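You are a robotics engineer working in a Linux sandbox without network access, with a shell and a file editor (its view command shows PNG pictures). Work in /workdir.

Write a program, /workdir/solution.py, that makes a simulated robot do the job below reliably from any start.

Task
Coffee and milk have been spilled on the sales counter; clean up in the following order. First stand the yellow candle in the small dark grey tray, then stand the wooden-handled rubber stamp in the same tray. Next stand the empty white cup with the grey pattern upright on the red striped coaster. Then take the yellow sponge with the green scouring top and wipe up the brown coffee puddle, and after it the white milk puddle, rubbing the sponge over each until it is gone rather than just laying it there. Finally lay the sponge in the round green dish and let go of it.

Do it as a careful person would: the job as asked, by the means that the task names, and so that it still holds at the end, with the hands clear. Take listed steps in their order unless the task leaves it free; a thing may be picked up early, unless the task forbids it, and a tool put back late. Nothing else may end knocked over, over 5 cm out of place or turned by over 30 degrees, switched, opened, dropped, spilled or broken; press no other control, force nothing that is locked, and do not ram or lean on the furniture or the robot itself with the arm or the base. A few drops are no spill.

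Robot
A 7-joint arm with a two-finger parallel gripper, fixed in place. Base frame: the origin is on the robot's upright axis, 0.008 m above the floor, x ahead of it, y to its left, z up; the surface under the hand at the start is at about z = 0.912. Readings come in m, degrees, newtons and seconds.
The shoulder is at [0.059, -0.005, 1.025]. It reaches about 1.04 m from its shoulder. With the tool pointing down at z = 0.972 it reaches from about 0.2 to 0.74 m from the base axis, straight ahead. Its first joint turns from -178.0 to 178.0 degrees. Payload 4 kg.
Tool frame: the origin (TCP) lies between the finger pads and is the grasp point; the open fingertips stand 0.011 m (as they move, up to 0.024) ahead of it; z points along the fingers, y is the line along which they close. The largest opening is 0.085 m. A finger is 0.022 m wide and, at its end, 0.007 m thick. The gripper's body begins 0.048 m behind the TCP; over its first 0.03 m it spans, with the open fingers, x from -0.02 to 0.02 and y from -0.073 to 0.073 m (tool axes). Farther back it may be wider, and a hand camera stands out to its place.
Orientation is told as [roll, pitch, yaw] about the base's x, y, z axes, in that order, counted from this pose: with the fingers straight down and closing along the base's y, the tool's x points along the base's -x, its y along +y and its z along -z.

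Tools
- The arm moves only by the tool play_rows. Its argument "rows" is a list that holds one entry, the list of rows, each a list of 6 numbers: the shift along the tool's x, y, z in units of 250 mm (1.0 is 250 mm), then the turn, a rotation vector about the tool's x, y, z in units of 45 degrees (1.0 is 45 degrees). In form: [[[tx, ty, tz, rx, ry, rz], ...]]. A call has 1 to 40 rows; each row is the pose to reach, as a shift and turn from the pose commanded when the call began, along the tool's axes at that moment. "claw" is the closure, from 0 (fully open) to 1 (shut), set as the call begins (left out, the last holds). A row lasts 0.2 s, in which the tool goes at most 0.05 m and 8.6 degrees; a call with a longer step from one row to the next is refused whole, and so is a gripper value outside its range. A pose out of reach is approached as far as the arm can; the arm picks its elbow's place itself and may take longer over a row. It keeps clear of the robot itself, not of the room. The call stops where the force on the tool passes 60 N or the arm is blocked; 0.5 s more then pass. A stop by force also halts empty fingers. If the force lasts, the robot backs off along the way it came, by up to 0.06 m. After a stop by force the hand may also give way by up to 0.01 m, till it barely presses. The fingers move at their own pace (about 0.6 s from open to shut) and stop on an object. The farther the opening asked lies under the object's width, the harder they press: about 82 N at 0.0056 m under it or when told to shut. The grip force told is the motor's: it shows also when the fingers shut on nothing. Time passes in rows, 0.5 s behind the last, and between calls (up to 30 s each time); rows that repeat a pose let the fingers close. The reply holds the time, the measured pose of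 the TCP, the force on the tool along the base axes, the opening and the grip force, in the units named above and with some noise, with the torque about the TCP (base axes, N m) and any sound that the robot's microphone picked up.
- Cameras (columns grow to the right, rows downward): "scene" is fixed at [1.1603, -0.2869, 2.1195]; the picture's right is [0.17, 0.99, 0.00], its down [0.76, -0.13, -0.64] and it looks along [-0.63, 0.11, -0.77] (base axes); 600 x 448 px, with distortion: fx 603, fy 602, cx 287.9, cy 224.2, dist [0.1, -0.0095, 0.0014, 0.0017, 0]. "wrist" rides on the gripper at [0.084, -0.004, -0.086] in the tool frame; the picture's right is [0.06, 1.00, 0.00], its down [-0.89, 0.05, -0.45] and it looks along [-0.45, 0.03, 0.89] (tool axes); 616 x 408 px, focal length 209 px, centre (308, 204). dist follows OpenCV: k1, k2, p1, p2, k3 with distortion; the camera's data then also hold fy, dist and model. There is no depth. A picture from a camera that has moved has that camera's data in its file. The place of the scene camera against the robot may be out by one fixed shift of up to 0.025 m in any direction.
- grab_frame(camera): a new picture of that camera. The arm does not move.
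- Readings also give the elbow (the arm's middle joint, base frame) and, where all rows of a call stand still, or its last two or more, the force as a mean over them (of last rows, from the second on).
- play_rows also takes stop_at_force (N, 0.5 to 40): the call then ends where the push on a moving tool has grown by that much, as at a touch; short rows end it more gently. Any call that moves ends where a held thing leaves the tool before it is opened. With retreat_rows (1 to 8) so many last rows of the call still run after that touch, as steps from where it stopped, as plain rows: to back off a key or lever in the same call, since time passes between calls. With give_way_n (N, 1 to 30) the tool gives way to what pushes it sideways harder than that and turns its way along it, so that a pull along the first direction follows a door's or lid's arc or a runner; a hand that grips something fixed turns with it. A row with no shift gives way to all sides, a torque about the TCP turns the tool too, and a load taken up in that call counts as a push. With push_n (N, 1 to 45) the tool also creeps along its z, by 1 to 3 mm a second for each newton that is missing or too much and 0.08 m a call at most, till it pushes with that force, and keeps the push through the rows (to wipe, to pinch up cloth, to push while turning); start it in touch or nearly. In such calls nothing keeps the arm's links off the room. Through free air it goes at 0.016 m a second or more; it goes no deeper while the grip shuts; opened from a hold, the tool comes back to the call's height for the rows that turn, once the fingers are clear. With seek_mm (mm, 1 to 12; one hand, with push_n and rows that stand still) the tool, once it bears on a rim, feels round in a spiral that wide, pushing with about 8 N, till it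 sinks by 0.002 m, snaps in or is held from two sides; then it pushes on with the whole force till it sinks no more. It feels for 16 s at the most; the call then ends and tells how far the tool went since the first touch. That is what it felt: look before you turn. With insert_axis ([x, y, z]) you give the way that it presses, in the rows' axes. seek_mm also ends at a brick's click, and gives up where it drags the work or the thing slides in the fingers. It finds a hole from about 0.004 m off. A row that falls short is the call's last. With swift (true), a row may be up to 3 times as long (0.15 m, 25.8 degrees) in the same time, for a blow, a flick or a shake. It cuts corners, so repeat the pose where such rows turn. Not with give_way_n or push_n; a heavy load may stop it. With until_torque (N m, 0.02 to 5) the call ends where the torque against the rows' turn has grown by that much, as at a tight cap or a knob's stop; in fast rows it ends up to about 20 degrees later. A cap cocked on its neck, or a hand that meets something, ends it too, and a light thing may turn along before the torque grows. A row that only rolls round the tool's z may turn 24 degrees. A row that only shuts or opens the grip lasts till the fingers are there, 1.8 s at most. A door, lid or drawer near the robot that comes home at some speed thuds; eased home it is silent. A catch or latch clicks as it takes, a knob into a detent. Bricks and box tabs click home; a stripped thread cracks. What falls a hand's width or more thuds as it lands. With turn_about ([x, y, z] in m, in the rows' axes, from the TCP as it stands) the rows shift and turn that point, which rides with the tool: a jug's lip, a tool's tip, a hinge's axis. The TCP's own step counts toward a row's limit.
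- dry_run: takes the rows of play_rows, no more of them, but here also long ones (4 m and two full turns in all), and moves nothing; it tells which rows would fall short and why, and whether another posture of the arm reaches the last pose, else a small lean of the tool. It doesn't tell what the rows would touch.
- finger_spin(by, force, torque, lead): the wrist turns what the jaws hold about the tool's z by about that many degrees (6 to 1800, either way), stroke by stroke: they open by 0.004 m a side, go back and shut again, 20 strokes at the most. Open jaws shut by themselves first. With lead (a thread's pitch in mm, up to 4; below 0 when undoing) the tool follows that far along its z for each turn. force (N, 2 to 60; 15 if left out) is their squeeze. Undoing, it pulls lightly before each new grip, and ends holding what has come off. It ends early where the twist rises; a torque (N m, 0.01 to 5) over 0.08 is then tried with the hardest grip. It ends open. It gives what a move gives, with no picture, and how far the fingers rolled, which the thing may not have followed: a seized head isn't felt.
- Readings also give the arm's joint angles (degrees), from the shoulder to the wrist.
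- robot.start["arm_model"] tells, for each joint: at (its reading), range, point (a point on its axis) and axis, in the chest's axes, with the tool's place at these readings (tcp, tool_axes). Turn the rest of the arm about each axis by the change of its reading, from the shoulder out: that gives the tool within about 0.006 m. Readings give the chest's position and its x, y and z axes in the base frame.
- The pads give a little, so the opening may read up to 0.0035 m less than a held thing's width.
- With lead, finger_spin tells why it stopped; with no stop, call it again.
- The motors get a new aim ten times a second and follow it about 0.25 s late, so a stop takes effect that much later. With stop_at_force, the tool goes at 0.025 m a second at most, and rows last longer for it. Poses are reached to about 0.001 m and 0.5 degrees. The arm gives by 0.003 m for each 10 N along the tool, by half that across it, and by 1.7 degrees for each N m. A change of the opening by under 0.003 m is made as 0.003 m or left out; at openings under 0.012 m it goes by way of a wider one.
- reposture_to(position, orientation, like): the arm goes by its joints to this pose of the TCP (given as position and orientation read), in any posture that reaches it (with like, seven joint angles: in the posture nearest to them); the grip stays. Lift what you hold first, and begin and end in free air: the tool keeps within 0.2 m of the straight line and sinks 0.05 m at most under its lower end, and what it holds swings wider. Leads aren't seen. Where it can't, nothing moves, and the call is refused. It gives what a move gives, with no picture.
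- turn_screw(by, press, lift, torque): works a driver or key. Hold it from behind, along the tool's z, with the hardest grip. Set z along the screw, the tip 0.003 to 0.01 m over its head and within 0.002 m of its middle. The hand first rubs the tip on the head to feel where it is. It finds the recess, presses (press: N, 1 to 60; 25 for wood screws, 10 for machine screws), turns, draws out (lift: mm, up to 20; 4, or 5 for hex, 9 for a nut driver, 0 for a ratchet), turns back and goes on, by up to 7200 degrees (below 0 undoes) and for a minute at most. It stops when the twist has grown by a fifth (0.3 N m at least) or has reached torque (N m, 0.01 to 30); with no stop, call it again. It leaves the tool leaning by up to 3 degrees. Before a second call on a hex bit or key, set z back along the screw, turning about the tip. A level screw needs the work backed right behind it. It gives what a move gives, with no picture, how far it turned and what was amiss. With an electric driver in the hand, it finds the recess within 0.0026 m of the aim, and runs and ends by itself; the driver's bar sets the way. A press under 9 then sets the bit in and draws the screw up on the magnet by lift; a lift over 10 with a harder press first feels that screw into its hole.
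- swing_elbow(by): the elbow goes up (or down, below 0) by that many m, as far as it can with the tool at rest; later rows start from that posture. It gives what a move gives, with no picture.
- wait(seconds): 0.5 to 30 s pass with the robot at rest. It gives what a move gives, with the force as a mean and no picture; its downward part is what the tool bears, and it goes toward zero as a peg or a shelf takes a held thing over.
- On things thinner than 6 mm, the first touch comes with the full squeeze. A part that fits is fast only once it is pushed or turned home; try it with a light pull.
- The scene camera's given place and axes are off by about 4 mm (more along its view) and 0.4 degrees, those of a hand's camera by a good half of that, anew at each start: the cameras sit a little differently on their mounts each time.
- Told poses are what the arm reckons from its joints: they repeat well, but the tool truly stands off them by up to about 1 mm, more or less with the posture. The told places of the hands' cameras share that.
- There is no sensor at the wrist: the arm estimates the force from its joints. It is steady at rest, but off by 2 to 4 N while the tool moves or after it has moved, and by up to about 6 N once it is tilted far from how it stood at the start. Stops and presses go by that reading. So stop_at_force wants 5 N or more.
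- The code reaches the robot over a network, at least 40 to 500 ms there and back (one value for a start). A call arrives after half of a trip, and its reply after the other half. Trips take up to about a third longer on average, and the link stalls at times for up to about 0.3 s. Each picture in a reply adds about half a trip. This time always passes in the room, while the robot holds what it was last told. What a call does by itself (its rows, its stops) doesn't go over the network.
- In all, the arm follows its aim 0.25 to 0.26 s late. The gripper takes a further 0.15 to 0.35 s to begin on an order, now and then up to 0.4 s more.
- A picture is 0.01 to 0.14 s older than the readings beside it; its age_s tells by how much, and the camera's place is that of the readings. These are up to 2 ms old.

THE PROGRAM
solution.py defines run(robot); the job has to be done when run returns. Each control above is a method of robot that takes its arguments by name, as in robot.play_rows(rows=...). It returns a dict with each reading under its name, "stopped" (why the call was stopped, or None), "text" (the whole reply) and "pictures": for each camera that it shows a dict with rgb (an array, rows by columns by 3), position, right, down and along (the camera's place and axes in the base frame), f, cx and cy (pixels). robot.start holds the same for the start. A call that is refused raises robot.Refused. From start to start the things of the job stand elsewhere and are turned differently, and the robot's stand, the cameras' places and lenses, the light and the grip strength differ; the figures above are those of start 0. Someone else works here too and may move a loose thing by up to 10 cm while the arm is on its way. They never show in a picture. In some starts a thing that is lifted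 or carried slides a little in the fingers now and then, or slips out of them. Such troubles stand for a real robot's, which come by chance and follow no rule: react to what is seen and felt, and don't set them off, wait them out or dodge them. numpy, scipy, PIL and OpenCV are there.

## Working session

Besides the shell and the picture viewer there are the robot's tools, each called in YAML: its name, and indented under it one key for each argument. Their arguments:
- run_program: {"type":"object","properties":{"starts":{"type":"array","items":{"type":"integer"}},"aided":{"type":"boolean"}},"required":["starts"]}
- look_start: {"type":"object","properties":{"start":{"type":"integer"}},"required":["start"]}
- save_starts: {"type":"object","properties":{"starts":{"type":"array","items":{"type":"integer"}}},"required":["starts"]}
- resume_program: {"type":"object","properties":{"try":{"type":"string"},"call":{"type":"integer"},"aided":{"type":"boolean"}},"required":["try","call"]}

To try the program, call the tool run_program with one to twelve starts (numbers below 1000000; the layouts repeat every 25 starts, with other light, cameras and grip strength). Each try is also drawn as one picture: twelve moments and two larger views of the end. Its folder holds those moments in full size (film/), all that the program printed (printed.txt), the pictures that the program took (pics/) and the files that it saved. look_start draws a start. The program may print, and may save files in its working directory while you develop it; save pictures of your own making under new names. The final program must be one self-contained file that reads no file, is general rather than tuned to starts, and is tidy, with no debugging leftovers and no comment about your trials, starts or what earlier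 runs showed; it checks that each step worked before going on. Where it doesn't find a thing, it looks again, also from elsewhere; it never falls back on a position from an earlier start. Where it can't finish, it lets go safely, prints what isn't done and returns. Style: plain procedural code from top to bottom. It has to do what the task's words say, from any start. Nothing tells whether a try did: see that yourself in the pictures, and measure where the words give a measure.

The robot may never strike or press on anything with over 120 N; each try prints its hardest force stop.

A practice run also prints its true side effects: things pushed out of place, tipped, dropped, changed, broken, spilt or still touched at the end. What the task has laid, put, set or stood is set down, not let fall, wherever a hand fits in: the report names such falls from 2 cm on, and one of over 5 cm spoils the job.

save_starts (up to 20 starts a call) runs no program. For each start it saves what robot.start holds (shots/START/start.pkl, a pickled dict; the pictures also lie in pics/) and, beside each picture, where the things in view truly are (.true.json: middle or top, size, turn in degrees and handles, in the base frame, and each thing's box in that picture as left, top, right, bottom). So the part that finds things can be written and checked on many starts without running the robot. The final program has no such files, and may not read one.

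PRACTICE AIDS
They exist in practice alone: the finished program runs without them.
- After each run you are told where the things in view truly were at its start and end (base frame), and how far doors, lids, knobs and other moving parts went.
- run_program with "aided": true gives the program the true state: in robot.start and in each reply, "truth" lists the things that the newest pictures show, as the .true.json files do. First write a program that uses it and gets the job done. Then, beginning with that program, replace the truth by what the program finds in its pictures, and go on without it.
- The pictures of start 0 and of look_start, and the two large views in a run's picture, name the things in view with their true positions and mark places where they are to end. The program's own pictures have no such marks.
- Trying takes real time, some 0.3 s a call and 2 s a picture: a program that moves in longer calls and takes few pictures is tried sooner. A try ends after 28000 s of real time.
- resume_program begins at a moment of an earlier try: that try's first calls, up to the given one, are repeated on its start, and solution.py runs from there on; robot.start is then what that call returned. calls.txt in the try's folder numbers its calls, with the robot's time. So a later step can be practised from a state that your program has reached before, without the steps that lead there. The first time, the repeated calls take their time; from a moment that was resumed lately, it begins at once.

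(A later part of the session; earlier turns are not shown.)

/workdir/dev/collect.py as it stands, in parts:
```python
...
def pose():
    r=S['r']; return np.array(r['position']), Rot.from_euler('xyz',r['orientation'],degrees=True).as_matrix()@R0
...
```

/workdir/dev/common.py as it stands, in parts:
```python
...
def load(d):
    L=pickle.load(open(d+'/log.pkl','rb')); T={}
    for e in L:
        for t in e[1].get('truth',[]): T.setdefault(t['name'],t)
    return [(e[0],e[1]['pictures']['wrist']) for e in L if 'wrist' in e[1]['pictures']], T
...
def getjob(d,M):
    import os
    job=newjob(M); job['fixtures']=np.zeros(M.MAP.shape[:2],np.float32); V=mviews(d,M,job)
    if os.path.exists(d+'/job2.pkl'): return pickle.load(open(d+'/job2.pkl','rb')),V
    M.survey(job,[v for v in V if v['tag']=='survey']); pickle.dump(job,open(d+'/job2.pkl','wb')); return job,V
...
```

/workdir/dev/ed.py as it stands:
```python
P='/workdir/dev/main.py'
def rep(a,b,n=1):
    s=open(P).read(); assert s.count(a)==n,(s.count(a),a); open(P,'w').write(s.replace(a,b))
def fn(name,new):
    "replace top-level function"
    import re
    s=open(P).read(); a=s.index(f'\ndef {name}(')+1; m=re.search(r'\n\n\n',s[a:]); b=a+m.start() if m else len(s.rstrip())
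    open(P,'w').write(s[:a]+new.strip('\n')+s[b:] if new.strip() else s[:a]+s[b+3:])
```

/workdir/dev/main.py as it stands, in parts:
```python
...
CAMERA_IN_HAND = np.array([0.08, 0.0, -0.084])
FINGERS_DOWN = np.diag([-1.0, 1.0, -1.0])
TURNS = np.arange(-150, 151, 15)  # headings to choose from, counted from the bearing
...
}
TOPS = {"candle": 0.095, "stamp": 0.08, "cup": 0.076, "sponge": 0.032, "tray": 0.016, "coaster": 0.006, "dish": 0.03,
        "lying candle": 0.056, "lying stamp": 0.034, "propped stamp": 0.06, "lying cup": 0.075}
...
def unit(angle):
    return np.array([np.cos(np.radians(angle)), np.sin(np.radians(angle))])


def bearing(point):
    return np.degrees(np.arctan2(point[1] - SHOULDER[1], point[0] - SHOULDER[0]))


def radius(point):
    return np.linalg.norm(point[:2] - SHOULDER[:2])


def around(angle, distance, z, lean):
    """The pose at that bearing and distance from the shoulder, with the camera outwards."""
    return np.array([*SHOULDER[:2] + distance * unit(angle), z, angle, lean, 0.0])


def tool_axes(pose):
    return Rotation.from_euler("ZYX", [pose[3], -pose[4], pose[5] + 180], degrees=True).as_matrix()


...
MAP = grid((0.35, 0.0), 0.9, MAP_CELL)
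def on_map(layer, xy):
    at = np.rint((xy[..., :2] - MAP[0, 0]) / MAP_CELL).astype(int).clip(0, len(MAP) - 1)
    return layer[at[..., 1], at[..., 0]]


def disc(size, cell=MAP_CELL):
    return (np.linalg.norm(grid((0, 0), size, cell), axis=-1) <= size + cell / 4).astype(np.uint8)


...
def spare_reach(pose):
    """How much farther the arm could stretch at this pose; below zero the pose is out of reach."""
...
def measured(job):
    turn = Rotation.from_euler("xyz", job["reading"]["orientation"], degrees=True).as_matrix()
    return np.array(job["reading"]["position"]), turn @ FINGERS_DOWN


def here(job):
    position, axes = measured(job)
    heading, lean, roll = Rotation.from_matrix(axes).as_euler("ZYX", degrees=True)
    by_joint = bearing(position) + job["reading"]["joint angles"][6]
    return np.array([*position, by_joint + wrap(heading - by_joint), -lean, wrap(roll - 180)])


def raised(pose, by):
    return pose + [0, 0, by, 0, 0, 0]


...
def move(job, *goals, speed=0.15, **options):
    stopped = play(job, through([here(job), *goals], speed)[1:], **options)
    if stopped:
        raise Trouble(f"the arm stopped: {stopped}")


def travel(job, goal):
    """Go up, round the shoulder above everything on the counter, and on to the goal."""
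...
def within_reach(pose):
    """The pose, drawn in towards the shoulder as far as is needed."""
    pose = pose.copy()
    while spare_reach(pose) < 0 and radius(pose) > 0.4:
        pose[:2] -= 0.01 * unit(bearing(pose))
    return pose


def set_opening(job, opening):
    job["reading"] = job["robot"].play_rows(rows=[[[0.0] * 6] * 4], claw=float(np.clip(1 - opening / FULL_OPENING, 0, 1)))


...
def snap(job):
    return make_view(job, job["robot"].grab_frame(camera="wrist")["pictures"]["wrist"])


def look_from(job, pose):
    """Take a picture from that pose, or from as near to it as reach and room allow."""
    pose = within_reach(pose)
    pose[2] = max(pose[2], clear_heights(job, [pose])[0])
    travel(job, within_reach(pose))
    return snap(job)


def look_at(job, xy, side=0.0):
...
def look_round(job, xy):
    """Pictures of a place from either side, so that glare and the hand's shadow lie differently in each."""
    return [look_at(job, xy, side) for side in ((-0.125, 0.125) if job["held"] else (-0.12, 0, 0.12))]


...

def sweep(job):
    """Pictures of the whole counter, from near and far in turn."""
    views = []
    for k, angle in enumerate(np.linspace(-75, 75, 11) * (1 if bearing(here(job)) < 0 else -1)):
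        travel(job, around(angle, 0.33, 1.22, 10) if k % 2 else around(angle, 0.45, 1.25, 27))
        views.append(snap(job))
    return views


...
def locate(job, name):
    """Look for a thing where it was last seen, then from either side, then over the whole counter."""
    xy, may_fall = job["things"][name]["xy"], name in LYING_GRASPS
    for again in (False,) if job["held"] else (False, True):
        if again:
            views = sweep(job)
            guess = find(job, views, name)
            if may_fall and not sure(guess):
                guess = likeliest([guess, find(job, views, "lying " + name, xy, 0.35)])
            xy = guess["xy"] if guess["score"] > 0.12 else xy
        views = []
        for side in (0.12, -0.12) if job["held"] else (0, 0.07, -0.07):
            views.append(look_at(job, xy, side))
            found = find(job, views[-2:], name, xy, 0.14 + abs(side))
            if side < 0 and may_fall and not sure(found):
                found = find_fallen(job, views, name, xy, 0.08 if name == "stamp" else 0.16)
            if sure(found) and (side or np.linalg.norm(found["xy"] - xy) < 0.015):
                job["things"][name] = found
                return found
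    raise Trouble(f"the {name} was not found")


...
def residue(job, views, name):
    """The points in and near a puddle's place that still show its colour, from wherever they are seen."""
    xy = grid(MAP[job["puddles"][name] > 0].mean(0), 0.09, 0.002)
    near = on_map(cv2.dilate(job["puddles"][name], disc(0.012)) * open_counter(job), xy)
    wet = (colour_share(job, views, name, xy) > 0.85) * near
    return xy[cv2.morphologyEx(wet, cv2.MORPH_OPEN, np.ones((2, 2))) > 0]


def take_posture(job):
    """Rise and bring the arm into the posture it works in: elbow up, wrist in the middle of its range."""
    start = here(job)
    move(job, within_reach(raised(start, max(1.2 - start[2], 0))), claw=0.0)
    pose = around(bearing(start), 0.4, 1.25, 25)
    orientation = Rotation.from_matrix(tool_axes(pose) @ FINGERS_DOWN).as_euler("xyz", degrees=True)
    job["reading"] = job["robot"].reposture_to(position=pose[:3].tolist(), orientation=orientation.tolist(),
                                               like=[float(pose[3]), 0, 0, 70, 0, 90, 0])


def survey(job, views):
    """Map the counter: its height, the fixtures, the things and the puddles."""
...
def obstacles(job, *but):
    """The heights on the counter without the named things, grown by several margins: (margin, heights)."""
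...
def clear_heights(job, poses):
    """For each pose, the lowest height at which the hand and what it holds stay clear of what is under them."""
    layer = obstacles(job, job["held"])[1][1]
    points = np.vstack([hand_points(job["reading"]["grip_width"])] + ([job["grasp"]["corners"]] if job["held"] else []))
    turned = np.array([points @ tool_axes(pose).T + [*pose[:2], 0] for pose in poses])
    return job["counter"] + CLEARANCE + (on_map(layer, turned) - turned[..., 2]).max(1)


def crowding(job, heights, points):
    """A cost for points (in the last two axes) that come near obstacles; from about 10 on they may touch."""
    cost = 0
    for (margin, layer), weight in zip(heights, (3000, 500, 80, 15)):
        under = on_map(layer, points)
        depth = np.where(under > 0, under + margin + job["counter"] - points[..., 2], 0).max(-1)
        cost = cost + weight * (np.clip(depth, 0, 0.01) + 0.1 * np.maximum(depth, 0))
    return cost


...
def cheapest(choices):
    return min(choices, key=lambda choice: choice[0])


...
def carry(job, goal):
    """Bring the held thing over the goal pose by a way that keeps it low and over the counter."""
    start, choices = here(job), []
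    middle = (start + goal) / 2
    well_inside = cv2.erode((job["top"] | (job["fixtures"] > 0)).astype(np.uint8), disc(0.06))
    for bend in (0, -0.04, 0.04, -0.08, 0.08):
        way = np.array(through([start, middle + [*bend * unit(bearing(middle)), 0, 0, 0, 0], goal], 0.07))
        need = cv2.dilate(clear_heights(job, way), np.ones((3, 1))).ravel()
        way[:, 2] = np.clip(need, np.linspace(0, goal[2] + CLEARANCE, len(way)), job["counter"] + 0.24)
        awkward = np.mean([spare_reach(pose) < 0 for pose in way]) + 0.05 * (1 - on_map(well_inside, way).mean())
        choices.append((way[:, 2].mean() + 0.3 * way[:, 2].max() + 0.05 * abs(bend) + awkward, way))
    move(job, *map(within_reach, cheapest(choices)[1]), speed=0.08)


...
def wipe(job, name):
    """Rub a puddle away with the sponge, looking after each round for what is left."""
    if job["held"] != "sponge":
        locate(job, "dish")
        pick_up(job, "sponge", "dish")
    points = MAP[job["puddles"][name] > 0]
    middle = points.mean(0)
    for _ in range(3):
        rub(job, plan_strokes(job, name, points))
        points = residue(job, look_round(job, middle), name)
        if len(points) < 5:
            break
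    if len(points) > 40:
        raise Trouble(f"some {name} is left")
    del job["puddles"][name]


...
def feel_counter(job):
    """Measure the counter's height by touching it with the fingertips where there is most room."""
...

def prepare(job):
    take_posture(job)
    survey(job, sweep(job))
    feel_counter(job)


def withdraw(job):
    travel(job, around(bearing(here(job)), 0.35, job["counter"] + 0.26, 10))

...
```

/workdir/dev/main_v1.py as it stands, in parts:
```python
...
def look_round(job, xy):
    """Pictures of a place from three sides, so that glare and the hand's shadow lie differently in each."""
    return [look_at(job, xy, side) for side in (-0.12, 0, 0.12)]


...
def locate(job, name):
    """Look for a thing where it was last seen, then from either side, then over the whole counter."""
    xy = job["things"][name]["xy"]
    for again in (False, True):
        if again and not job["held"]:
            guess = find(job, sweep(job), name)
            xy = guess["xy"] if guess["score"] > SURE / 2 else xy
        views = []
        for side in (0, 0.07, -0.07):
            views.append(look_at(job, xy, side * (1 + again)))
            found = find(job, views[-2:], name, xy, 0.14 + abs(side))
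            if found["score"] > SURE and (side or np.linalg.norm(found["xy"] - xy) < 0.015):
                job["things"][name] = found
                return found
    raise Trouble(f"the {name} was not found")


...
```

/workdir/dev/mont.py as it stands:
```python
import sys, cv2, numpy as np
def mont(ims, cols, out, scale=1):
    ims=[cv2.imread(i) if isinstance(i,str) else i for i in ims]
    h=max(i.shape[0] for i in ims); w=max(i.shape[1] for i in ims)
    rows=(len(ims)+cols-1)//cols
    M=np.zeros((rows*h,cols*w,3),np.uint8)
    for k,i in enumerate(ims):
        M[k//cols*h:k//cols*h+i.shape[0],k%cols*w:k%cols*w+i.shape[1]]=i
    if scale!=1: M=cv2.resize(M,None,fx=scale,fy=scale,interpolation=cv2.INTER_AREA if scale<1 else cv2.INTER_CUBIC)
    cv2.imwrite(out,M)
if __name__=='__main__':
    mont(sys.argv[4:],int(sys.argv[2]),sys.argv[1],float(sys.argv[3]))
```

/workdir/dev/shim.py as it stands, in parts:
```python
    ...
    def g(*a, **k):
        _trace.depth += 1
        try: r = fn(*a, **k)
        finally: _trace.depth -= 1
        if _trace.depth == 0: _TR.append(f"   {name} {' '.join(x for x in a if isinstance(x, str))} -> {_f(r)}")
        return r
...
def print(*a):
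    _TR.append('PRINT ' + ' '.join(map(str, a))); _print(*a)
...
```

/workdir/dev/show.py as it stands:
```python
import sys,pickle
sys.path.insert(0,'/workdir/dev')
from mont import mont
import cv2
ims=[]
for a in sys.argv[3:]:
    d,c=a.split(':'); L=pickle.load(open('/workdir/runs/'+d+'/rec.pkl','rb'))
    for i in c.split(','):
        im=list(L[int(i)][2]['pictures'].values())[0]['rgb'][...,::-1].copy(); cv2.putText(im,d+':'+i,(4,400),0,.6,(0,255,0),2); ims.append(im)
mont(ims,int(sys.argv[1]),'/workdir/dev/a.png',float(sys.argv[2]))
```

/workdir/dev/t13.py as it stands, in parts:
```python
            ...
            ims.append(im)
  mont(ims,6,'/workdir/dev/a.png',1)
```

```bash
cd /workdir && python3 - <<'E'
import pickle,glob,numpy as np
import sys
for d in sorted(glob.glob('/workdir/runs/017_*')+glob.glob('/workdir/runs/015_*')):
    L=pickle.load(open(d+'/rec.pkl','rb'))
    R=[(i,r) for i,(n,k,r) in enumerate(L) if isinstance(r,dict) and 'joint angles' in r and i>1]
    Q=np.array([r['joint angles'] for i,r in R]); E=np.array([r['elbow'] for i,r in R])
    print(d[-12:],Q.min(0).round().tolist(),Q.max(0).round().tolist(),E[:,2].min())
L=pickle.load(open('/workdir/runs/017_start7/rec.pkl','rb'))
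for i,(n,k,r) in enumerate(L[:120]):
    if isinstance(r,dict) and 'joint angles' in r and i%3==0: print(i,np.round(r['joint angles']).astype(int).tolist(),np.round(r['position'],2).tolist(),np.round(r['elbow'],2).tolist())
E
```

```text
s/015_start1 [-57.0, -22.0, -60.0, 30.0, -15.0, 30.0, -116.0] [38.0, 52.0, 28.0, 129.0, 35.0, 95.0, 55.0] 1.285
/015_start16 [-98.0, -14.0, -58.0, 36.0, -12.0, 54.0, -133.0] [22.0, 47.0, 13.0, 100.0, 32.0, 98.0, 141.0] 1.3139
s/015_start2 [-91.0, -14.0, -77.0, 39.0, -15.0, 53.0, -72.0] [32.0, 47.0, 32.0, 110.0, 38.0, 95.0, 41.0] 1.3121
s/015_start3 [-42.0, -16.0, -26.0, 59.0, -29.0, 42.0, -170.0] [49.0, 36.0, 49.0, 120.0, 12.0, 99.0, 52.0] 1.366
s/015_start4 [-54.0, -15.0, -57.0, 53.0, -16.0, 53.0, -164.0] [38.0, 45.0, 34.0, 118.0, 33.0, 100.0, 166.0] 1.327
s/015_start5 [-40.0, -12.0, -33.0, 24.0, -30.0, 40.0, -159.0] [49.0, 54.0, 45.0, 102.0, 12.0, 112.0, 156.0] 1.269
s/015_start6 [-26.0, -22.0, -23.0, 59.0, -39.0, 41.0, -168.0] [84.0, 40.0, 73.0, 122.0, 23.0, 96.0, 171.0] 1.3421
s/015_start7 [-98.0, -16.0, -93.0, 56.0, -17.0, 23.0, -53.0] [28.0, 39.0, 23.0, 118.0, 33.0, 97.0, 29.0] 1.3521
/017_start14 [-64.0, -20.0, -50.0, 16.0, -20.0, 47.0, -176.0] [62.0, 57.0, 63.0, 126.0, 27.0, 109.0, 128.0] 1.257
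/017_start16 [-94.0, -14.0, -58.0, 37.0, -20.0, 24.0, -161.0] [22.0, 45.0, 43.0, 127.0, 59.0, 95.0, 62.0] 1.323
/017_start17 [-26.0, -21.0, -34.0, 21.0, -31.0, 33.0, -174.0] [88.0, 51.0, 61.0, 123.0, 15.0, 95.0, 88.0] 1.2859
/017_start18 [-133.0, -36.0, -102.0, 58.0, -44.0, 44.0, -172.0] [10.0, 50.0, 23.0, 119.0, 44.0, 99.0, 81.0] 1.3
s/017_start2 [-93.0, -14.0, -45.0, 39.0, -26.0, 52.0, -158.0] [32.0, 46.0, 52.0, 113.0, 28.0, 95.0, 56.0] 1.313
/017_start21 [-29.0, -18.0, -38.0, 38.0, -51.0, 55.0, -170.0] [48.0, 46.0, 48.0, 119.0, 11.0, 96.0, 64.0] 1.317
/017_start23 [-35.0, -18.0, -30.0, 46.0, -38.0, 41.0, -149.0] [80.0, 46.0, 82.0, 120.0, 11.0, 96.0, 68.0] 1.317
s/017_start7 [-176.0, -48.0, -144.0, 41.0, -48.0, 23.0, -110.0] [19.0, 48.0, 25.0, 118.0, 47.0, 100.0, 40.0] 1.304
0 [-11, 14, 34, 80, -8, 88, -136] [0.39, -0.24, 1.11] [0.16, -0.03, 1.43]
3 [-51, 0, 25, 75, 0, 78, 1] [0.18, -0.44, 1.25] [0.06, -0.01, 1.45]
9 [-34, -4, -3, 79, -1, 95, 1] [0.34, -0.16, 1.22] [0.03, 0.01, 1.45]
15 [-10, 1, -25, 74, 1, 78, -1] [0.49, 0.12, 1.25] [0.07, -0.01, 1.44]
21 [5, -4, -48, 78, -4, 95, 6] [0.23, 0.28, 1.22] [0.02, -0.01, 1.44]
27 [-72, 35, -13, 77, 8, 70, 39] [0.29, -0.47, 0.95] [0.13, -0.23, 1.37]
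30 [-71, 31, -12, 65, 6, 84, 40] [0.29, -0.47, 1.04] [0.13, -0.21, 1.39]
33 [-78, -13, -6, 101, -2, 73, 2] [0.17, -0.3, 1.15] [0.04, 0.09, 1.44]
36 [-77, 2, -14, 105, 11, 55, -32] [0.2, -0.39, 1.06] [0.06, -0.02, 1.44]
42 [-73, -12, -15, 99, 1, 74, -12] [0.23, -0.28, 1.16] [0.03, 0.08, 1.44]
45 [-72, 13, -18, 107, 23, 47, -54] [0.25, -0.41, 0.99] [0.08, -0.09, 1.44]
51 [-95, 39, -21, 66, 17, 58, -10] [0.13, -0.66, 0.99] [0.03, -0.26, 1.35]
57 [-104, 7, -27, 90, 6, 54, -4] [0.14, -0.5, 1.14] [0.04, -0.05, 1.44]
66 [-75, 28, -11, 83, 32, 50, -58] [0.2, -0.6, 1.02] [0.11, -0.19, 1.4]
69 [-74, 30, -9, 86, 33, 46, -60] [0.2, -0.6, 0.99] [0.11, -0.2, 1.39]
72 [-111, 6, -39, 91, 7, 56, -6] [0.17, -0.48, 1.14] [0.04, -0.04, 1.44]
78 [-70, 9, -64, 92, 12, 57, -10] [0.52, -0.11, 1.14] [0.07, -0.06, 1.44]
81 [-11, 46, -24, 41, 37, 100, -105] [0.65, -0.14, 1.05] [0.36, -0.06, 1.32]
84 [-12, 48, -23, 52, 36, 90, -110] [0.65, -0.13, 0.98] [0.36, -0.07, 1.31]
87 [9, 45, -52, 64, 46, 69, -38] [0.63, 0.33, 1.01] [0.35, 0.04, 1.33]
90 [-4, 48, -55, 66, 47, 65, -27] [0.69, 0.23, 0.99] [0.37, -0.03, 1.31]
93 [-2, 45, -55, 56, 43, 74, -22] [0.69, 0.23, 1.05] [0.36, -0.02, 1.32]
96 [-30, 21, -70, 87, 32, 58, -25] [0.56, 0.18, 1.13] [0.18, -0.08, 1.42]
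102 [-148, 11, -133, 97, 20, 75, -38] [0.36, -0.19, 1.15] [-0.01, -0.02, 1.44]
108 [-143, 10, -144, 96, 16, 78, -35] [0.39, -0.07, 1.16] [-0.01, -0.03, 1.44]
114 [-144, 16, -140, 100, 15, 73, -15] [0.37, -0.1, 1.15] [-0.04, -0.05, 1.43]
117 [-162, -30, -122, 98, -28, 68, -12] [0.46, -0.13, 0.95] [0.26, 0.08, 1.39]
```

```bash
cd /workdir/dev && cat > kin.py <<'E'
import numpy as np
from scipy.spatial.transform import Rotation as R
from scipy.optimize import least_squares
def fk(start,q):
    m=start['arm_model']; J=m['joints']; p=np.array(m['tcp'],float); A=np.array(m['tool_axes'],float).T
    for j,a in list(zip(J,q))[::-1]:
        r=R.from_rotvec(np.array(j['axis'])*np.radians(a-j['at'])).as_matrix(); c=np.array(j['point']); p=c+r@(p-c); A=r@A
    return p+start['chest position'],A
def ik(start,p,A,like):
    def res(q):
        pp,AA=fk(start,q); return np.r_[(pp-p)*1000,R.from_matrix(AA.T@A).as_rotvec(degrees=True)*3,(q-like)*.01]
    return least_squares(res,np.array(like,float)+1).x
E
python3 - <<'E'
import pickle,glob
from kin import *
import main as M
for s in (7,18,23):
    L=pickle.load(open(f'/workdir/runs/017_start{s}/rec.pkl','rb')); st=L[0][2]
    print(L[2][0],L[2][2]['joint angles'],L[2][2]['time_s']-L[1][2]['time_s'])
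    for i,(n,k,r) in enumerate(L[:-1]):
        if n=='play_rows' and L[i+1][0]=='grab_frame' and 30<abs(r['joint angles'][2])<90 and r['position'][2]>1.1 and i>24:
            q=np.array(r['joint angles']); p,A=fk(st,q); g=ik(st,p,A,[M.bearing(p),0,0,70,0,90,0])
            D=np.array([fk(st,q+t*(g-q))[0]-p for t in np.linspace(0,1,9)])
            print(i,q.round(),g.round(),(np.abs(D).max(0)*1000).round())
E
```

```text
reposture_to [-32.9, -4.7, 2.9, 78.8, 0.5, 80.7, -0.2] 7.8Traceback (most recent call last):
  File "<stdin>", line 9, in <module>
  File "/workdir/dev/kin.py", line 5, in fk
    m=start['arm_model']; J=m['joints']; p=np.array(m['tcp'],float); A=np.array(m['tool_axes'],float).T
                            ~^^^^^^^^^^
KeyError: 'joints'
```

```bash
cd /workdir/dev && python3 -c "
import pickle
L=pickle.load(open('/workdir/runs/017_start7/rec.pkl','rb')); print(str(L[0][2]['arm_model'])[:500]); print(L[2][2]['text'][-400:])"
```

```text
{'at': [-11.35, 13.99, 33.52, 80.11, -7.65, 88.19, -135.63], 'range': [[-175.0, 175.0], [-126.0, 126.0], [-175.0, 175.0], [2.0, 145.0], [-175.0, 175.0], [-117.0, 117.0], [-175.0, 175.0]], 'point': [[0.06, 0.0, -0.1284], [0.0589, -0.0053, 0.0], [0.1076, -0.0215, 0.2041], [0.1618, -0.027, 0.4074], [0.3153, -0.168, 0.3999], [0.3911, -0.2419, 0.3966], [0.3912, -0.2418, 0.2291]], 'axis': [[0.0, 0.0, 1.0], [0.1967, 0.9805, 0.0], [-0.2371, 0.0476, -0.9703], [0.6894, 0.712, -0.1335], [-0.715, 0.6984, 0.
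time_s: 9.1
position: [0.3831, -0.236, 1.2498]
orientation: [0.2, 25.1, 144.0]
contact_force: [-0.4, -0.7, 0.8]
ft_torque: [0.28, 0.28, -0.18]
grip_width: 0.0853
grip_force: 0.0
joint angles: [-32.9, -4.7, 2.9, 78.8, 0.5, 80.7, -0.2]
elbow: [0.028, 0.0139, 1.444]
chest position: [0.0, 0.0002, 1.0247]
chest axes: [[1.0, 0.0, 0.0], [0.0, 1.0, 0.0], [0.0, 0.0, 1.0]]
```

```bash
cd /workdir/dev && sed -i "s/J=m\['joints'\]/J=[dict(at=a,axis=x,point=p) for a,x,p in zip(m['at'],m['axis'],m['point'])]/" kin.py && python3 - <<'E'
import pickle,glob
from kin import *
import main as M
for s in (7,23):
    L=pickle.load(open(f'/workdir/runs/017_start{s}/rec.pkl','rb')); st=L[0][2]
    for i,(n,k,r) in enumerate(L[:120]):
        if n=='play_rows' and L[i+1][0]=='grab_frame' and 30<abs(r['joint angles'][2])<90 and r['position'][2]>1.1 and i>24:
            q=np.array(r['joint angles']); p,A=fk(st,q); g=ik(st,p,A,[M.bearing(p),0,0,70,0,90,0])
            D=np.array([fk(st,q+t*(g-q))[0]-p for t in np.linspace(0,1,9)])
            print(i,q.round(),g.round(),(np.abs(D).max(0)*1000).round(),((p-r['position'])*1000).round())
E
```

```text
72 [-111.    6.  -39.   91.    7.   56.   -6.] [-77.   4.  -0.  92.   1.  56.  -0.] [0. 0. 3.] [0. 0. 0.]
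74 [-112.    9.  -36.   89.    8.   55.   -6.] [-81.   6.  -0.  90.  -1.  55.   1.] [0. 0. 4.] [-1. -0.  0.]
76 [-28.  20. -66.  87.  29.  57. -22.] [20.  9. -0. 88. -0. 53.  0.] [ 4.  4. 27.] [ 0.  1. -0.]
78 [-70.   9. -64.  92.  12.  57. -10.] [-13.   3.  -0.  93.  -0.  57.   0.] [ 1.  1. 12.] [-0. -0.  0.]
94 [-30.  21. -71.  87.  32.  58. -24.] [19.  9. -0. 89. -0. 52.  1.] [ 5.  6. 33.] [1. 0. 0.]
96 [-30.  21. -70.  87.  32.  58. -25.] [20.  9. -0. 88.  0. 53. -0.] [ 5.  6. 32.] [ 0. -0. -0.]
46 [ 8.  6. 34. 91. -6. 55.  6.] [-23.   6.  -0.  90.  -0.  55.   0.] [0. 0. 2.] [-0.  1. -0.]
48 [ 9.  1. 34. 94. -1. 57.  2.] [-25.   2.  -0.  93.  -0.  57.   0.] [0. 0. 0.] [ 0.  0. -0.]
50 [ 9.  1. 34. 94. -1. 58.  1.] [-24.   2.  -0.  93.   1.  58.  -0.] [0. 0. 0.] [-1.  0. -0.]
65 [ 7. -3. 32. 97.  2. 60. -1.] [-27.  -2.   0.  96.  -1.  60.   1.] [0. 0. 1.] [ 0.  1. -0.]
67 [ 7.  1. 32. 94. -1. 58.  1.] [-24.   2.  -0.  93.   0.  58.  -0.] [0. 0. 0.] [-0.  0. -0.]
91 [ 15. -15.  44.  98.   6.  75.  13.] [-36.  -9.   7.  97.  -8.  75.  29.] [4. 3. 7.] [-0.  0. -0.]
97 [ 35. -17.  42.  97.   8.  79.  12.] [-16. -10.   7.  97.  -7.  79.  28.] [5. 2. 7.] [-0. -0. -0.]
```

```bash
cd /workdir/dev && python3 - <<'E'
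from ed import *
fn('take_posture','')
rep('''def set_opening(''','''def straighten(job, pose):
    """Go to the pose in the posture that the arm works in: elbow up, upper arm and forearm untwisted."""
    orientation = Rotation.from_matrix(tool_axes(pose) @ FINGERS_DOWN).as_euler("xyz", degrees=True)
    job["reading"] = job["robot"].reposture_to(position=pose[:3].tolist(), orientation=orientation.tolist(),
                                               like=[float(bearing(pose)), 0, 0, 70, 0, 90, 0])


def set_opening(''')
rep('''    travel(job, within_reach(pose))
    return snap(job)
''','''    pose = within_reach(pose)
    travel(job, pose)
    if abs(job["reading"]["joint angles"][2]) > 45:
        straighten(job, pose)
    return snap(job)
''')
fn('sweep','''
def sweep(job):
    """Pictures of the whole counter, from near and far in turn."""
    angles = np.linspace(-75, 75, 11) * (1 if bearing(here(job)) < 0 else -1)
    return [look_from(job, around(angle, 0.33, 1.22, 10) if k % 2 else around(angle, 0.45, 1.25, 27))
            for k, angle in enumerate(angles)]
''')
fn('prepare','''
def prepare(job):
    start = here(job)
    move(job, within_reach(raised(start, max(1.2 - start[2], 0))), claw=0.0)
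    straighten(job, around(bearing(start), 0.4, 1.25, 25))
    survey(job, sweep(job))
    feel_counter(job)
''')
E
ls /workdir/runs/017_start2/film; cd /workdir; for s in 2 16 17 21 23 18 14; do echo $s $(grep -E "residue|find_puddle" runs/017_start$s/trace.txt | sed 's/find_puddle.*//; s/residue//') $(grep -E "plan_grasp" runs/017_start$s/trace.txt | sed 's/.*cost=//; s/ .*//'); done
```

```text
00_0s.png
01_20s.png
02_70s.png
03_99s.png
04_122s.png
05_145s.png
06_177s.png
07_221s.png
08_262s.png
09_335s.png
10_397s.png
11_452s.png
2 coffee -> [] milk -> [] 0.073 1.765 0.426 0.153
16 coffee -> [] milk -> [] 0.134 1.972 1.254 50.847 1.452
17 coffee -> [] milk -> [] 0.590 1.993 0.442 0.075
21 coffee -> [] milk -> [] 0.222 0.322 0.960 2.647 8.161 0.957
23 coffee -> [] milk -> [] 0.763 0.283 1.770 0.166
18 coffee -> [] milk -> [] 1.165 0.322 0.627 0.540
14 coffee -> [] milk -> [] 0.223 1.486 0.694 0.912
```

```bash
cd /workdir && cat > dev/ends.py <<'E'
import sys,glob,cv2
sys.path.insert(0,'/workdir/dev')
from mont import mont
ims=[]
for d in sorted(glob.glob(f'/workdir/runs/{sys.argv[1]}_*')):
    im=cv2.imread(sorted(glob.glob(d+'/film/*'))[-1]); print(im.shape)
    cv2.putText(im,d.split('/')[-1],(4,20),0,.6,(0,255,0),2); ims.append(im)
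mont(ims,int(sys.argv[2]),'/workdir/dev/a.png',float(sys.argv[3]))
E
python3 dev/ends.py 017 3 0.8 | head -1
```

```text
(400, 640, 3)
```

View /workdir/dev/a.png

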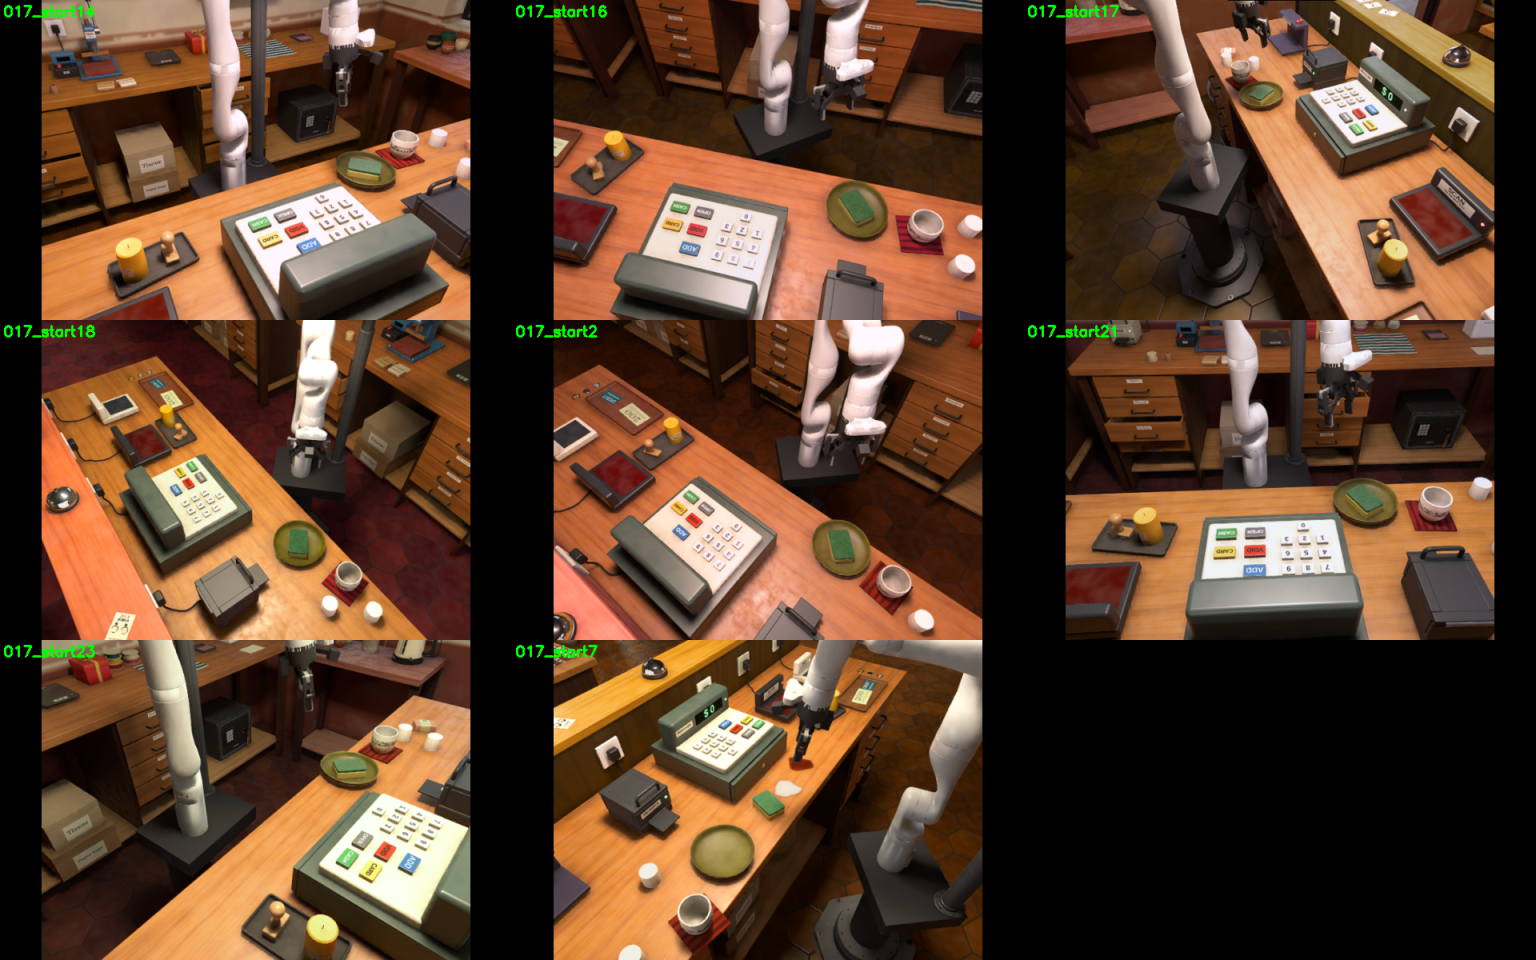

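```bash
cd /workdir && a=""; for s in 16 21 14; do c=$(grep -B4 "residue" runs/017_start$s/trace.txt | grep grab | cut -d' ' -f1 | tr '\n' ',' | sed 's/,$//'); a="$a 017_start$s:$c"; done; echo $a; python3 dev/show.py 4 0.7 $a
```

```text
017_start16:139,141,161,163 017_start21:144,146,166,168 017_start14:134,136,157,159
```

View /workdir/dev/a.png

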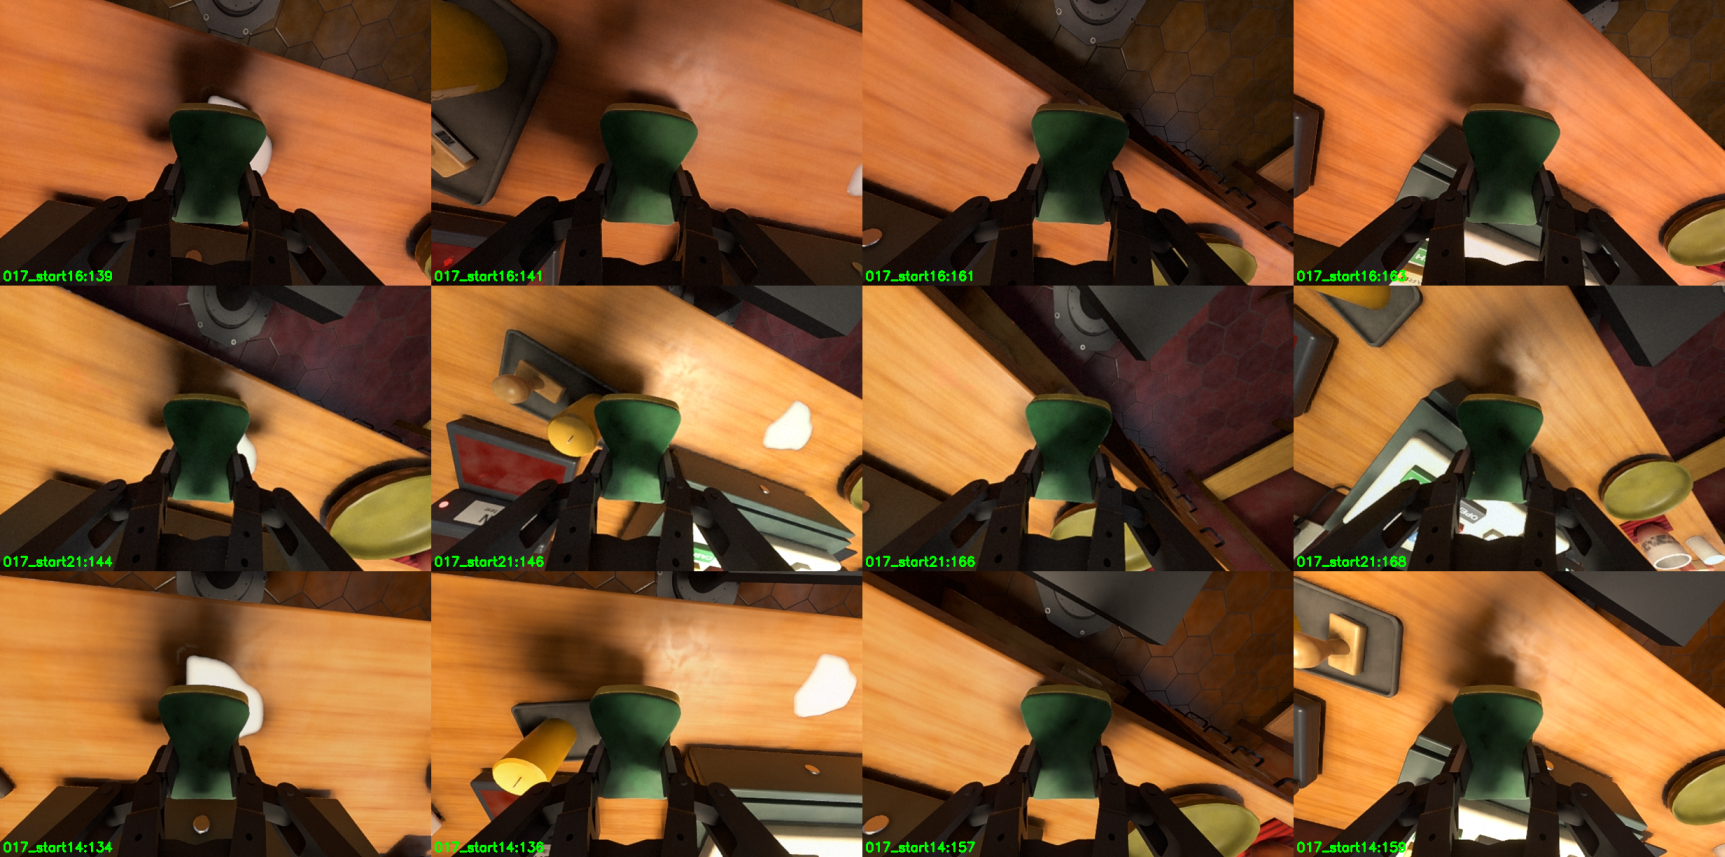

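```bash
cd /workdir && cat > dev/slides.py <<'E'
import pickle,glob,numpy as np,sys
for d in sorted(glob.glob(f'/workdir/runs/{sys.argv[1]}_*')):
    L=pickle.load(open(d+'/rec.pkl','rb')); out=[]; g=None; last=None; fm=0
    for i,(n,k,r) in enumerate(L):
        if not isinstance(r,dict) or 'position' not in r: continue
        if 'claw' in k:
            if g is not None: out.append(f"{i}:w{g['grip_width']*1000:.0f}/{last['grip_width']*1000:.0f} dz{(last['position'][2]-g['position'][2])*1000:.0f} F{fm:.0f}"); g=None
            if r['grip_force']>1.5 and r['grip_width']>.005: g=r; fm=0
        last=r; fm=max(fm,np.linalg.norm(r['contact_force']))
        for line in r['text'].split('\n'):
            if any(w in line for w in ('sound','hear','slid','slip','left the','short by')): out.append(f'[{i} {line[:90]}]')
    print(d.split('_')[-1],' '.join(out))
E
python3 dev/slides.py 017; python3 dev/slides.py 015
```

```text
start14 44:w55/55 dz5 F3 67:w31/31 dz5 F2 89:w76/76 dz6 F3 167:w40/40 dz1 F12
start16 45:w56/56 dz5 F3 64:w31/31 dz5 F2 86:w77/77 dz6 F3 171:w42/42 dz2 F11
start17 48:w54/54 dz9 F4 70:w31/30 dz5 F3 89:w77/76 dz6 F2 162:w41/41 dz2 F13
start18 52:w54/54 dz14 F3 71:w31/31 dz5 F4 93:w77/77 dz6 F2 170:w41/42 dz2 F12
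start2 45:w56/56 dz6 F3 64:w31/31 dz6 F3 86:w74/72 dz6 F3 162:w43/43 dz-6 F11
start21 44:w55/55 dz5 F4 63:w31/31 dz5 F4 89:w77/77 dz6 F3 176:w40/40 dz2 F11
start23 44:w56/56 dz5 F2 63:w31/31 dz5 F1 85:w77/77 dz6 F4 161:w42/42 dz-7 F12
start7 51:w56/56 dz5 F3 70:w31/31 dz5 F1 92:w77/76 dz6 F3 [119 out of reach, approached as far as the arm can: row 17 (row 17: joint 1 at its end (1 is a] 124:w42/42 dz-3 F8 [135 out of reach, approached as far as the arm can: row 17 (row 17: joint 1 at its end (1 is a] 140:w41/42 dz-3 F7 [151 out of reach, approached as far as the arm can: row 17 (row 17: joint 1 at its end (1 is a] 156:w42/42 dz-3 F7 [167 out of reach, approached as far as the arm can: row 17 (row 17: joint 1 at its end (1 is a] 172:w41/42 dz-3 F7 [183 out of reach, approached as far as the arm can: row 17 (row 17: joint 1 at its end (1 is a] 188:w42/42 dz-2 F8
start1 46:w56/56 dz5 F2 66:w31/31 dz4 F3 [81 stopped in row 4: the held thing left the tool; the commanded pose is now the measured one] 82:w6/0 dz53 F3 100:w6/6 dz7 F3 178:w41/41 dz-3 F14
start16 46:w56/56 dz5 F3 66:w31/31 dz5 F2 89:w10/10 dz6 F3
start2 46:w56/56 dz6 F3 66:w31/31 dz6 F3 [81 stopped in row 8: the held thing left the tool; the commanded pose is now the measured one] 82:w7/0 dz111 F2
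start3 45:w56/56 dz6 F2 65:w30/30 dz5 F4 90:w9/7 dz7 F5 171:w42/41 dz3 F13
start4 45:w55/55 dz6 F3 65:w31/31 dz5 F2 88:w6/6 dz7 F3 168:w40/40 dz2 F13
start5 48:w55/55 dz5 F3 73:w31/31 dz4 F4 93:w7/7 dz6 F3 182:w41/40 dz3 F10
start6 45:w56/56 dz5 F5 65:w31/31 dz5 F3 101:w11/10 dz8 F5 182:w41/41 dz1 F13
start7 [40 stopped in row 7: the held thing left the tool; the commanded pose is now the measured one] 41:w56/44 dz100 F2 57:w56/55 dz5 F3 77:w31/31 dz5 F4 [92 stopped in row 6: the held thing left the tool; the commanded pose is now the measured one] 93:w6/0 dz53 F2
```

```bash
cd /workdir/dev && python3 - <<'E'
from ed import *
rep('"tray": 0.016, "coaster": 0.006, "dish": 0.03,','"tray": 0.02, "coaster": 0.01, "dish": 0.031,')
fn('look_at','''
def look_past_load(job, xy):
    """Take a picture of a place from a new side, keeping what is held level, low and over the counter."""
    start, grasp, choices = here(job), job["grasp"]["pose"], []
    poses = [np.array([*xy + side * unit(heading + 90) - (0.025 + 0.001 * grasp[4]) * unit(heading), grasp[2], heading, grasp[4], 0])
             for heading in bearing(xy) + TURNS for side in (-0.12, 0.12)]
    for pose, height, inside in zip(poses, clear_heights(job, poses), well_inside(job, np.array(poses))):
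        awkward = spare_reach(pose) < 0.01 or not inside or np.linalg.norm(pose[:2] - start[:2]) < 0.07
        choices.append((height + 0.2 * awkward + abs(pose[3] - start[3]) / 10000, pose))
    carry(job, cheapest(choices)[1])
    return snap(job)


def look_at(job, xy, side=0.0):
    """Take a picture of a place on the counter from that far to one side."""
    pose = around(bearing(xy), 0, 0, np.interp(radius(xy), (0.3, 0.45, 0.8), (10, 22, 35)))
    pose[:3] = [*xy, job["counter"]] - tool_axes(pose) @ (CAMERA_IN_HAND + [-0.07, side, 0.335])
    return look_from(job, pose)
''')
rep('for side in ((-0.125, 0.125) if job["held"] else (-0.12, 0, 0.12))]','for side in (-0.12, 0, 0.12)]')
rep('''        for side in (0.12, -0.12) if job["held"] else (0, 0.07, -0.07):
            views.append(look_at(job, xy, side))''','''        for side in (0, 0.07, -0.07):
            views.append(look_past_load(job, xy) if job["held"] else look_at(job, xy, side))''')
rep('''    well_inside = cv2.erode((job["top"] | (job["fixtures"] > 0)).astype(np.uint8), disc(0.06))
''','')
rep('0.05 * (1 - on_map(well_inside, way).mean())','0.15 * (1 - well_inside(job, way).mean())')
rep('''def crowding(''','''def well_inside(job, poses):
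    """For each pose, whether a thing that slipped there would stay on the counter."""
    return on_map(cv2.erode((job["top"] | (job["fixtures"] > 0)).astype(np.uint8), disc(0.06)), poses)


def crowding(''')
rep('''        points = residue(job, look_round(job, middle), name)
        if len(points) < 5:''','''        views = [look_past_load(job, middle)]
        if len(residue(job, views, name)):
            views.append(look_past_load(job, middle))
        points = residue(job, views, name)
        if len(points) < 5:''')
E
python3 - <<'E'
import pickle,glob,numpy as np,sys
import main as M
for d in sorted(glob.glob(f'/workdir/runs/017_*')):
    L=pickle.load(open(d+'/rec.pkl','rb')); out=[]; g=None; last=None; fm=0
    for i,(n,k,r) in enumerate(L):
        if not isinstance(r,dict) or 'position' not in r: continue
        if 'claw' in k:
            if g is not None: out.append(f"w{g['grip_width']*1000:.0f} max{fm*1000:.0f}"); g=None
            if r['grip_force']>1.5 and r['grip_width']>.005: g=r; fm=0
        elif g is not None and 'rows' in k:
            p,A=M.measured({'reading':last}); fm=max(fm,(p+np.array(k['rows'][0])[:,:3]*.25@A.T)[:,2].max()-g['position'][2])
        last=r
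    print(d.split('_')[-1],' '.join(out))
E
```

```text
start14 w55 max34 w31 max148 w76 max48 w40 max105
start16 w56 max34 w31 max34 w77 max48 w42 max106
start17 w54 max148 w31 max149 w77 max48 w41 max106
start18 w54 max149 w31 max34 w77 max49 w41 max133
start2 w56 max33 w31 max34 w74 max67 w43 max106
start21 w55 max47 w31 max33 w77 max107 w40 max133
start23 w56 max34 w31 max34 w77 max54 w42 max133
start7 w56 max98 w31 max34 w77 max48 w42 max105 w41 max106 w42 max105 w41 max105 w42 max106
```

```bash
cd /workdir/dev && cat > t15.py <<'E'
from common import *
import main as M
ims=[]
for d in sorted(glob.glob(f'/workdir/runs/017_*')):
    job,V=getjob(d,M); f=job['fixtures']; h=M.obstacles(job)[0][1]
    im=np.dstack([job['top']*60,h*1500,f*1900]).clip(0,255).astype(np.uint8)
    L=pickle.load(open(d+'/rec.pkl','rb')); g=False
    im=cv2.resize(im,None,fx=2,fy=2,interpolation=0)
    for i,(n,k,r) in enumerate(L):
        if not isinstance(r,dict) or 'position' not in r: continue
        if 'claw' in k: g=r['grip_force']>1.5 and r['grip_width']>.005
        elif g and 'rows' in k:
            p,A=M.measured({'reading':last})
            for q in p+np.array(k['rows'][0])[:,:3]*.25@A.T: u=((q[:2]-M.MAP[0,0])/.0025+.5).astype(int); im[u[1],u[0]]=255
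        last=r
    c=((job['register']*.8-M.MAP[0,0])/.0025).astype(int)
    im=cv2.getRectSubPix(im,(380,480),(float(c[0]),float(c[1]))); cv2.putText(im,d.split('_')[-1],(4,20),0,.6,(0,255,0),2); ims.append(im)
mont(ims,4,'/workdir/dev/a.png',1)
E
python3 t15.py
```

```text
(no output)
```

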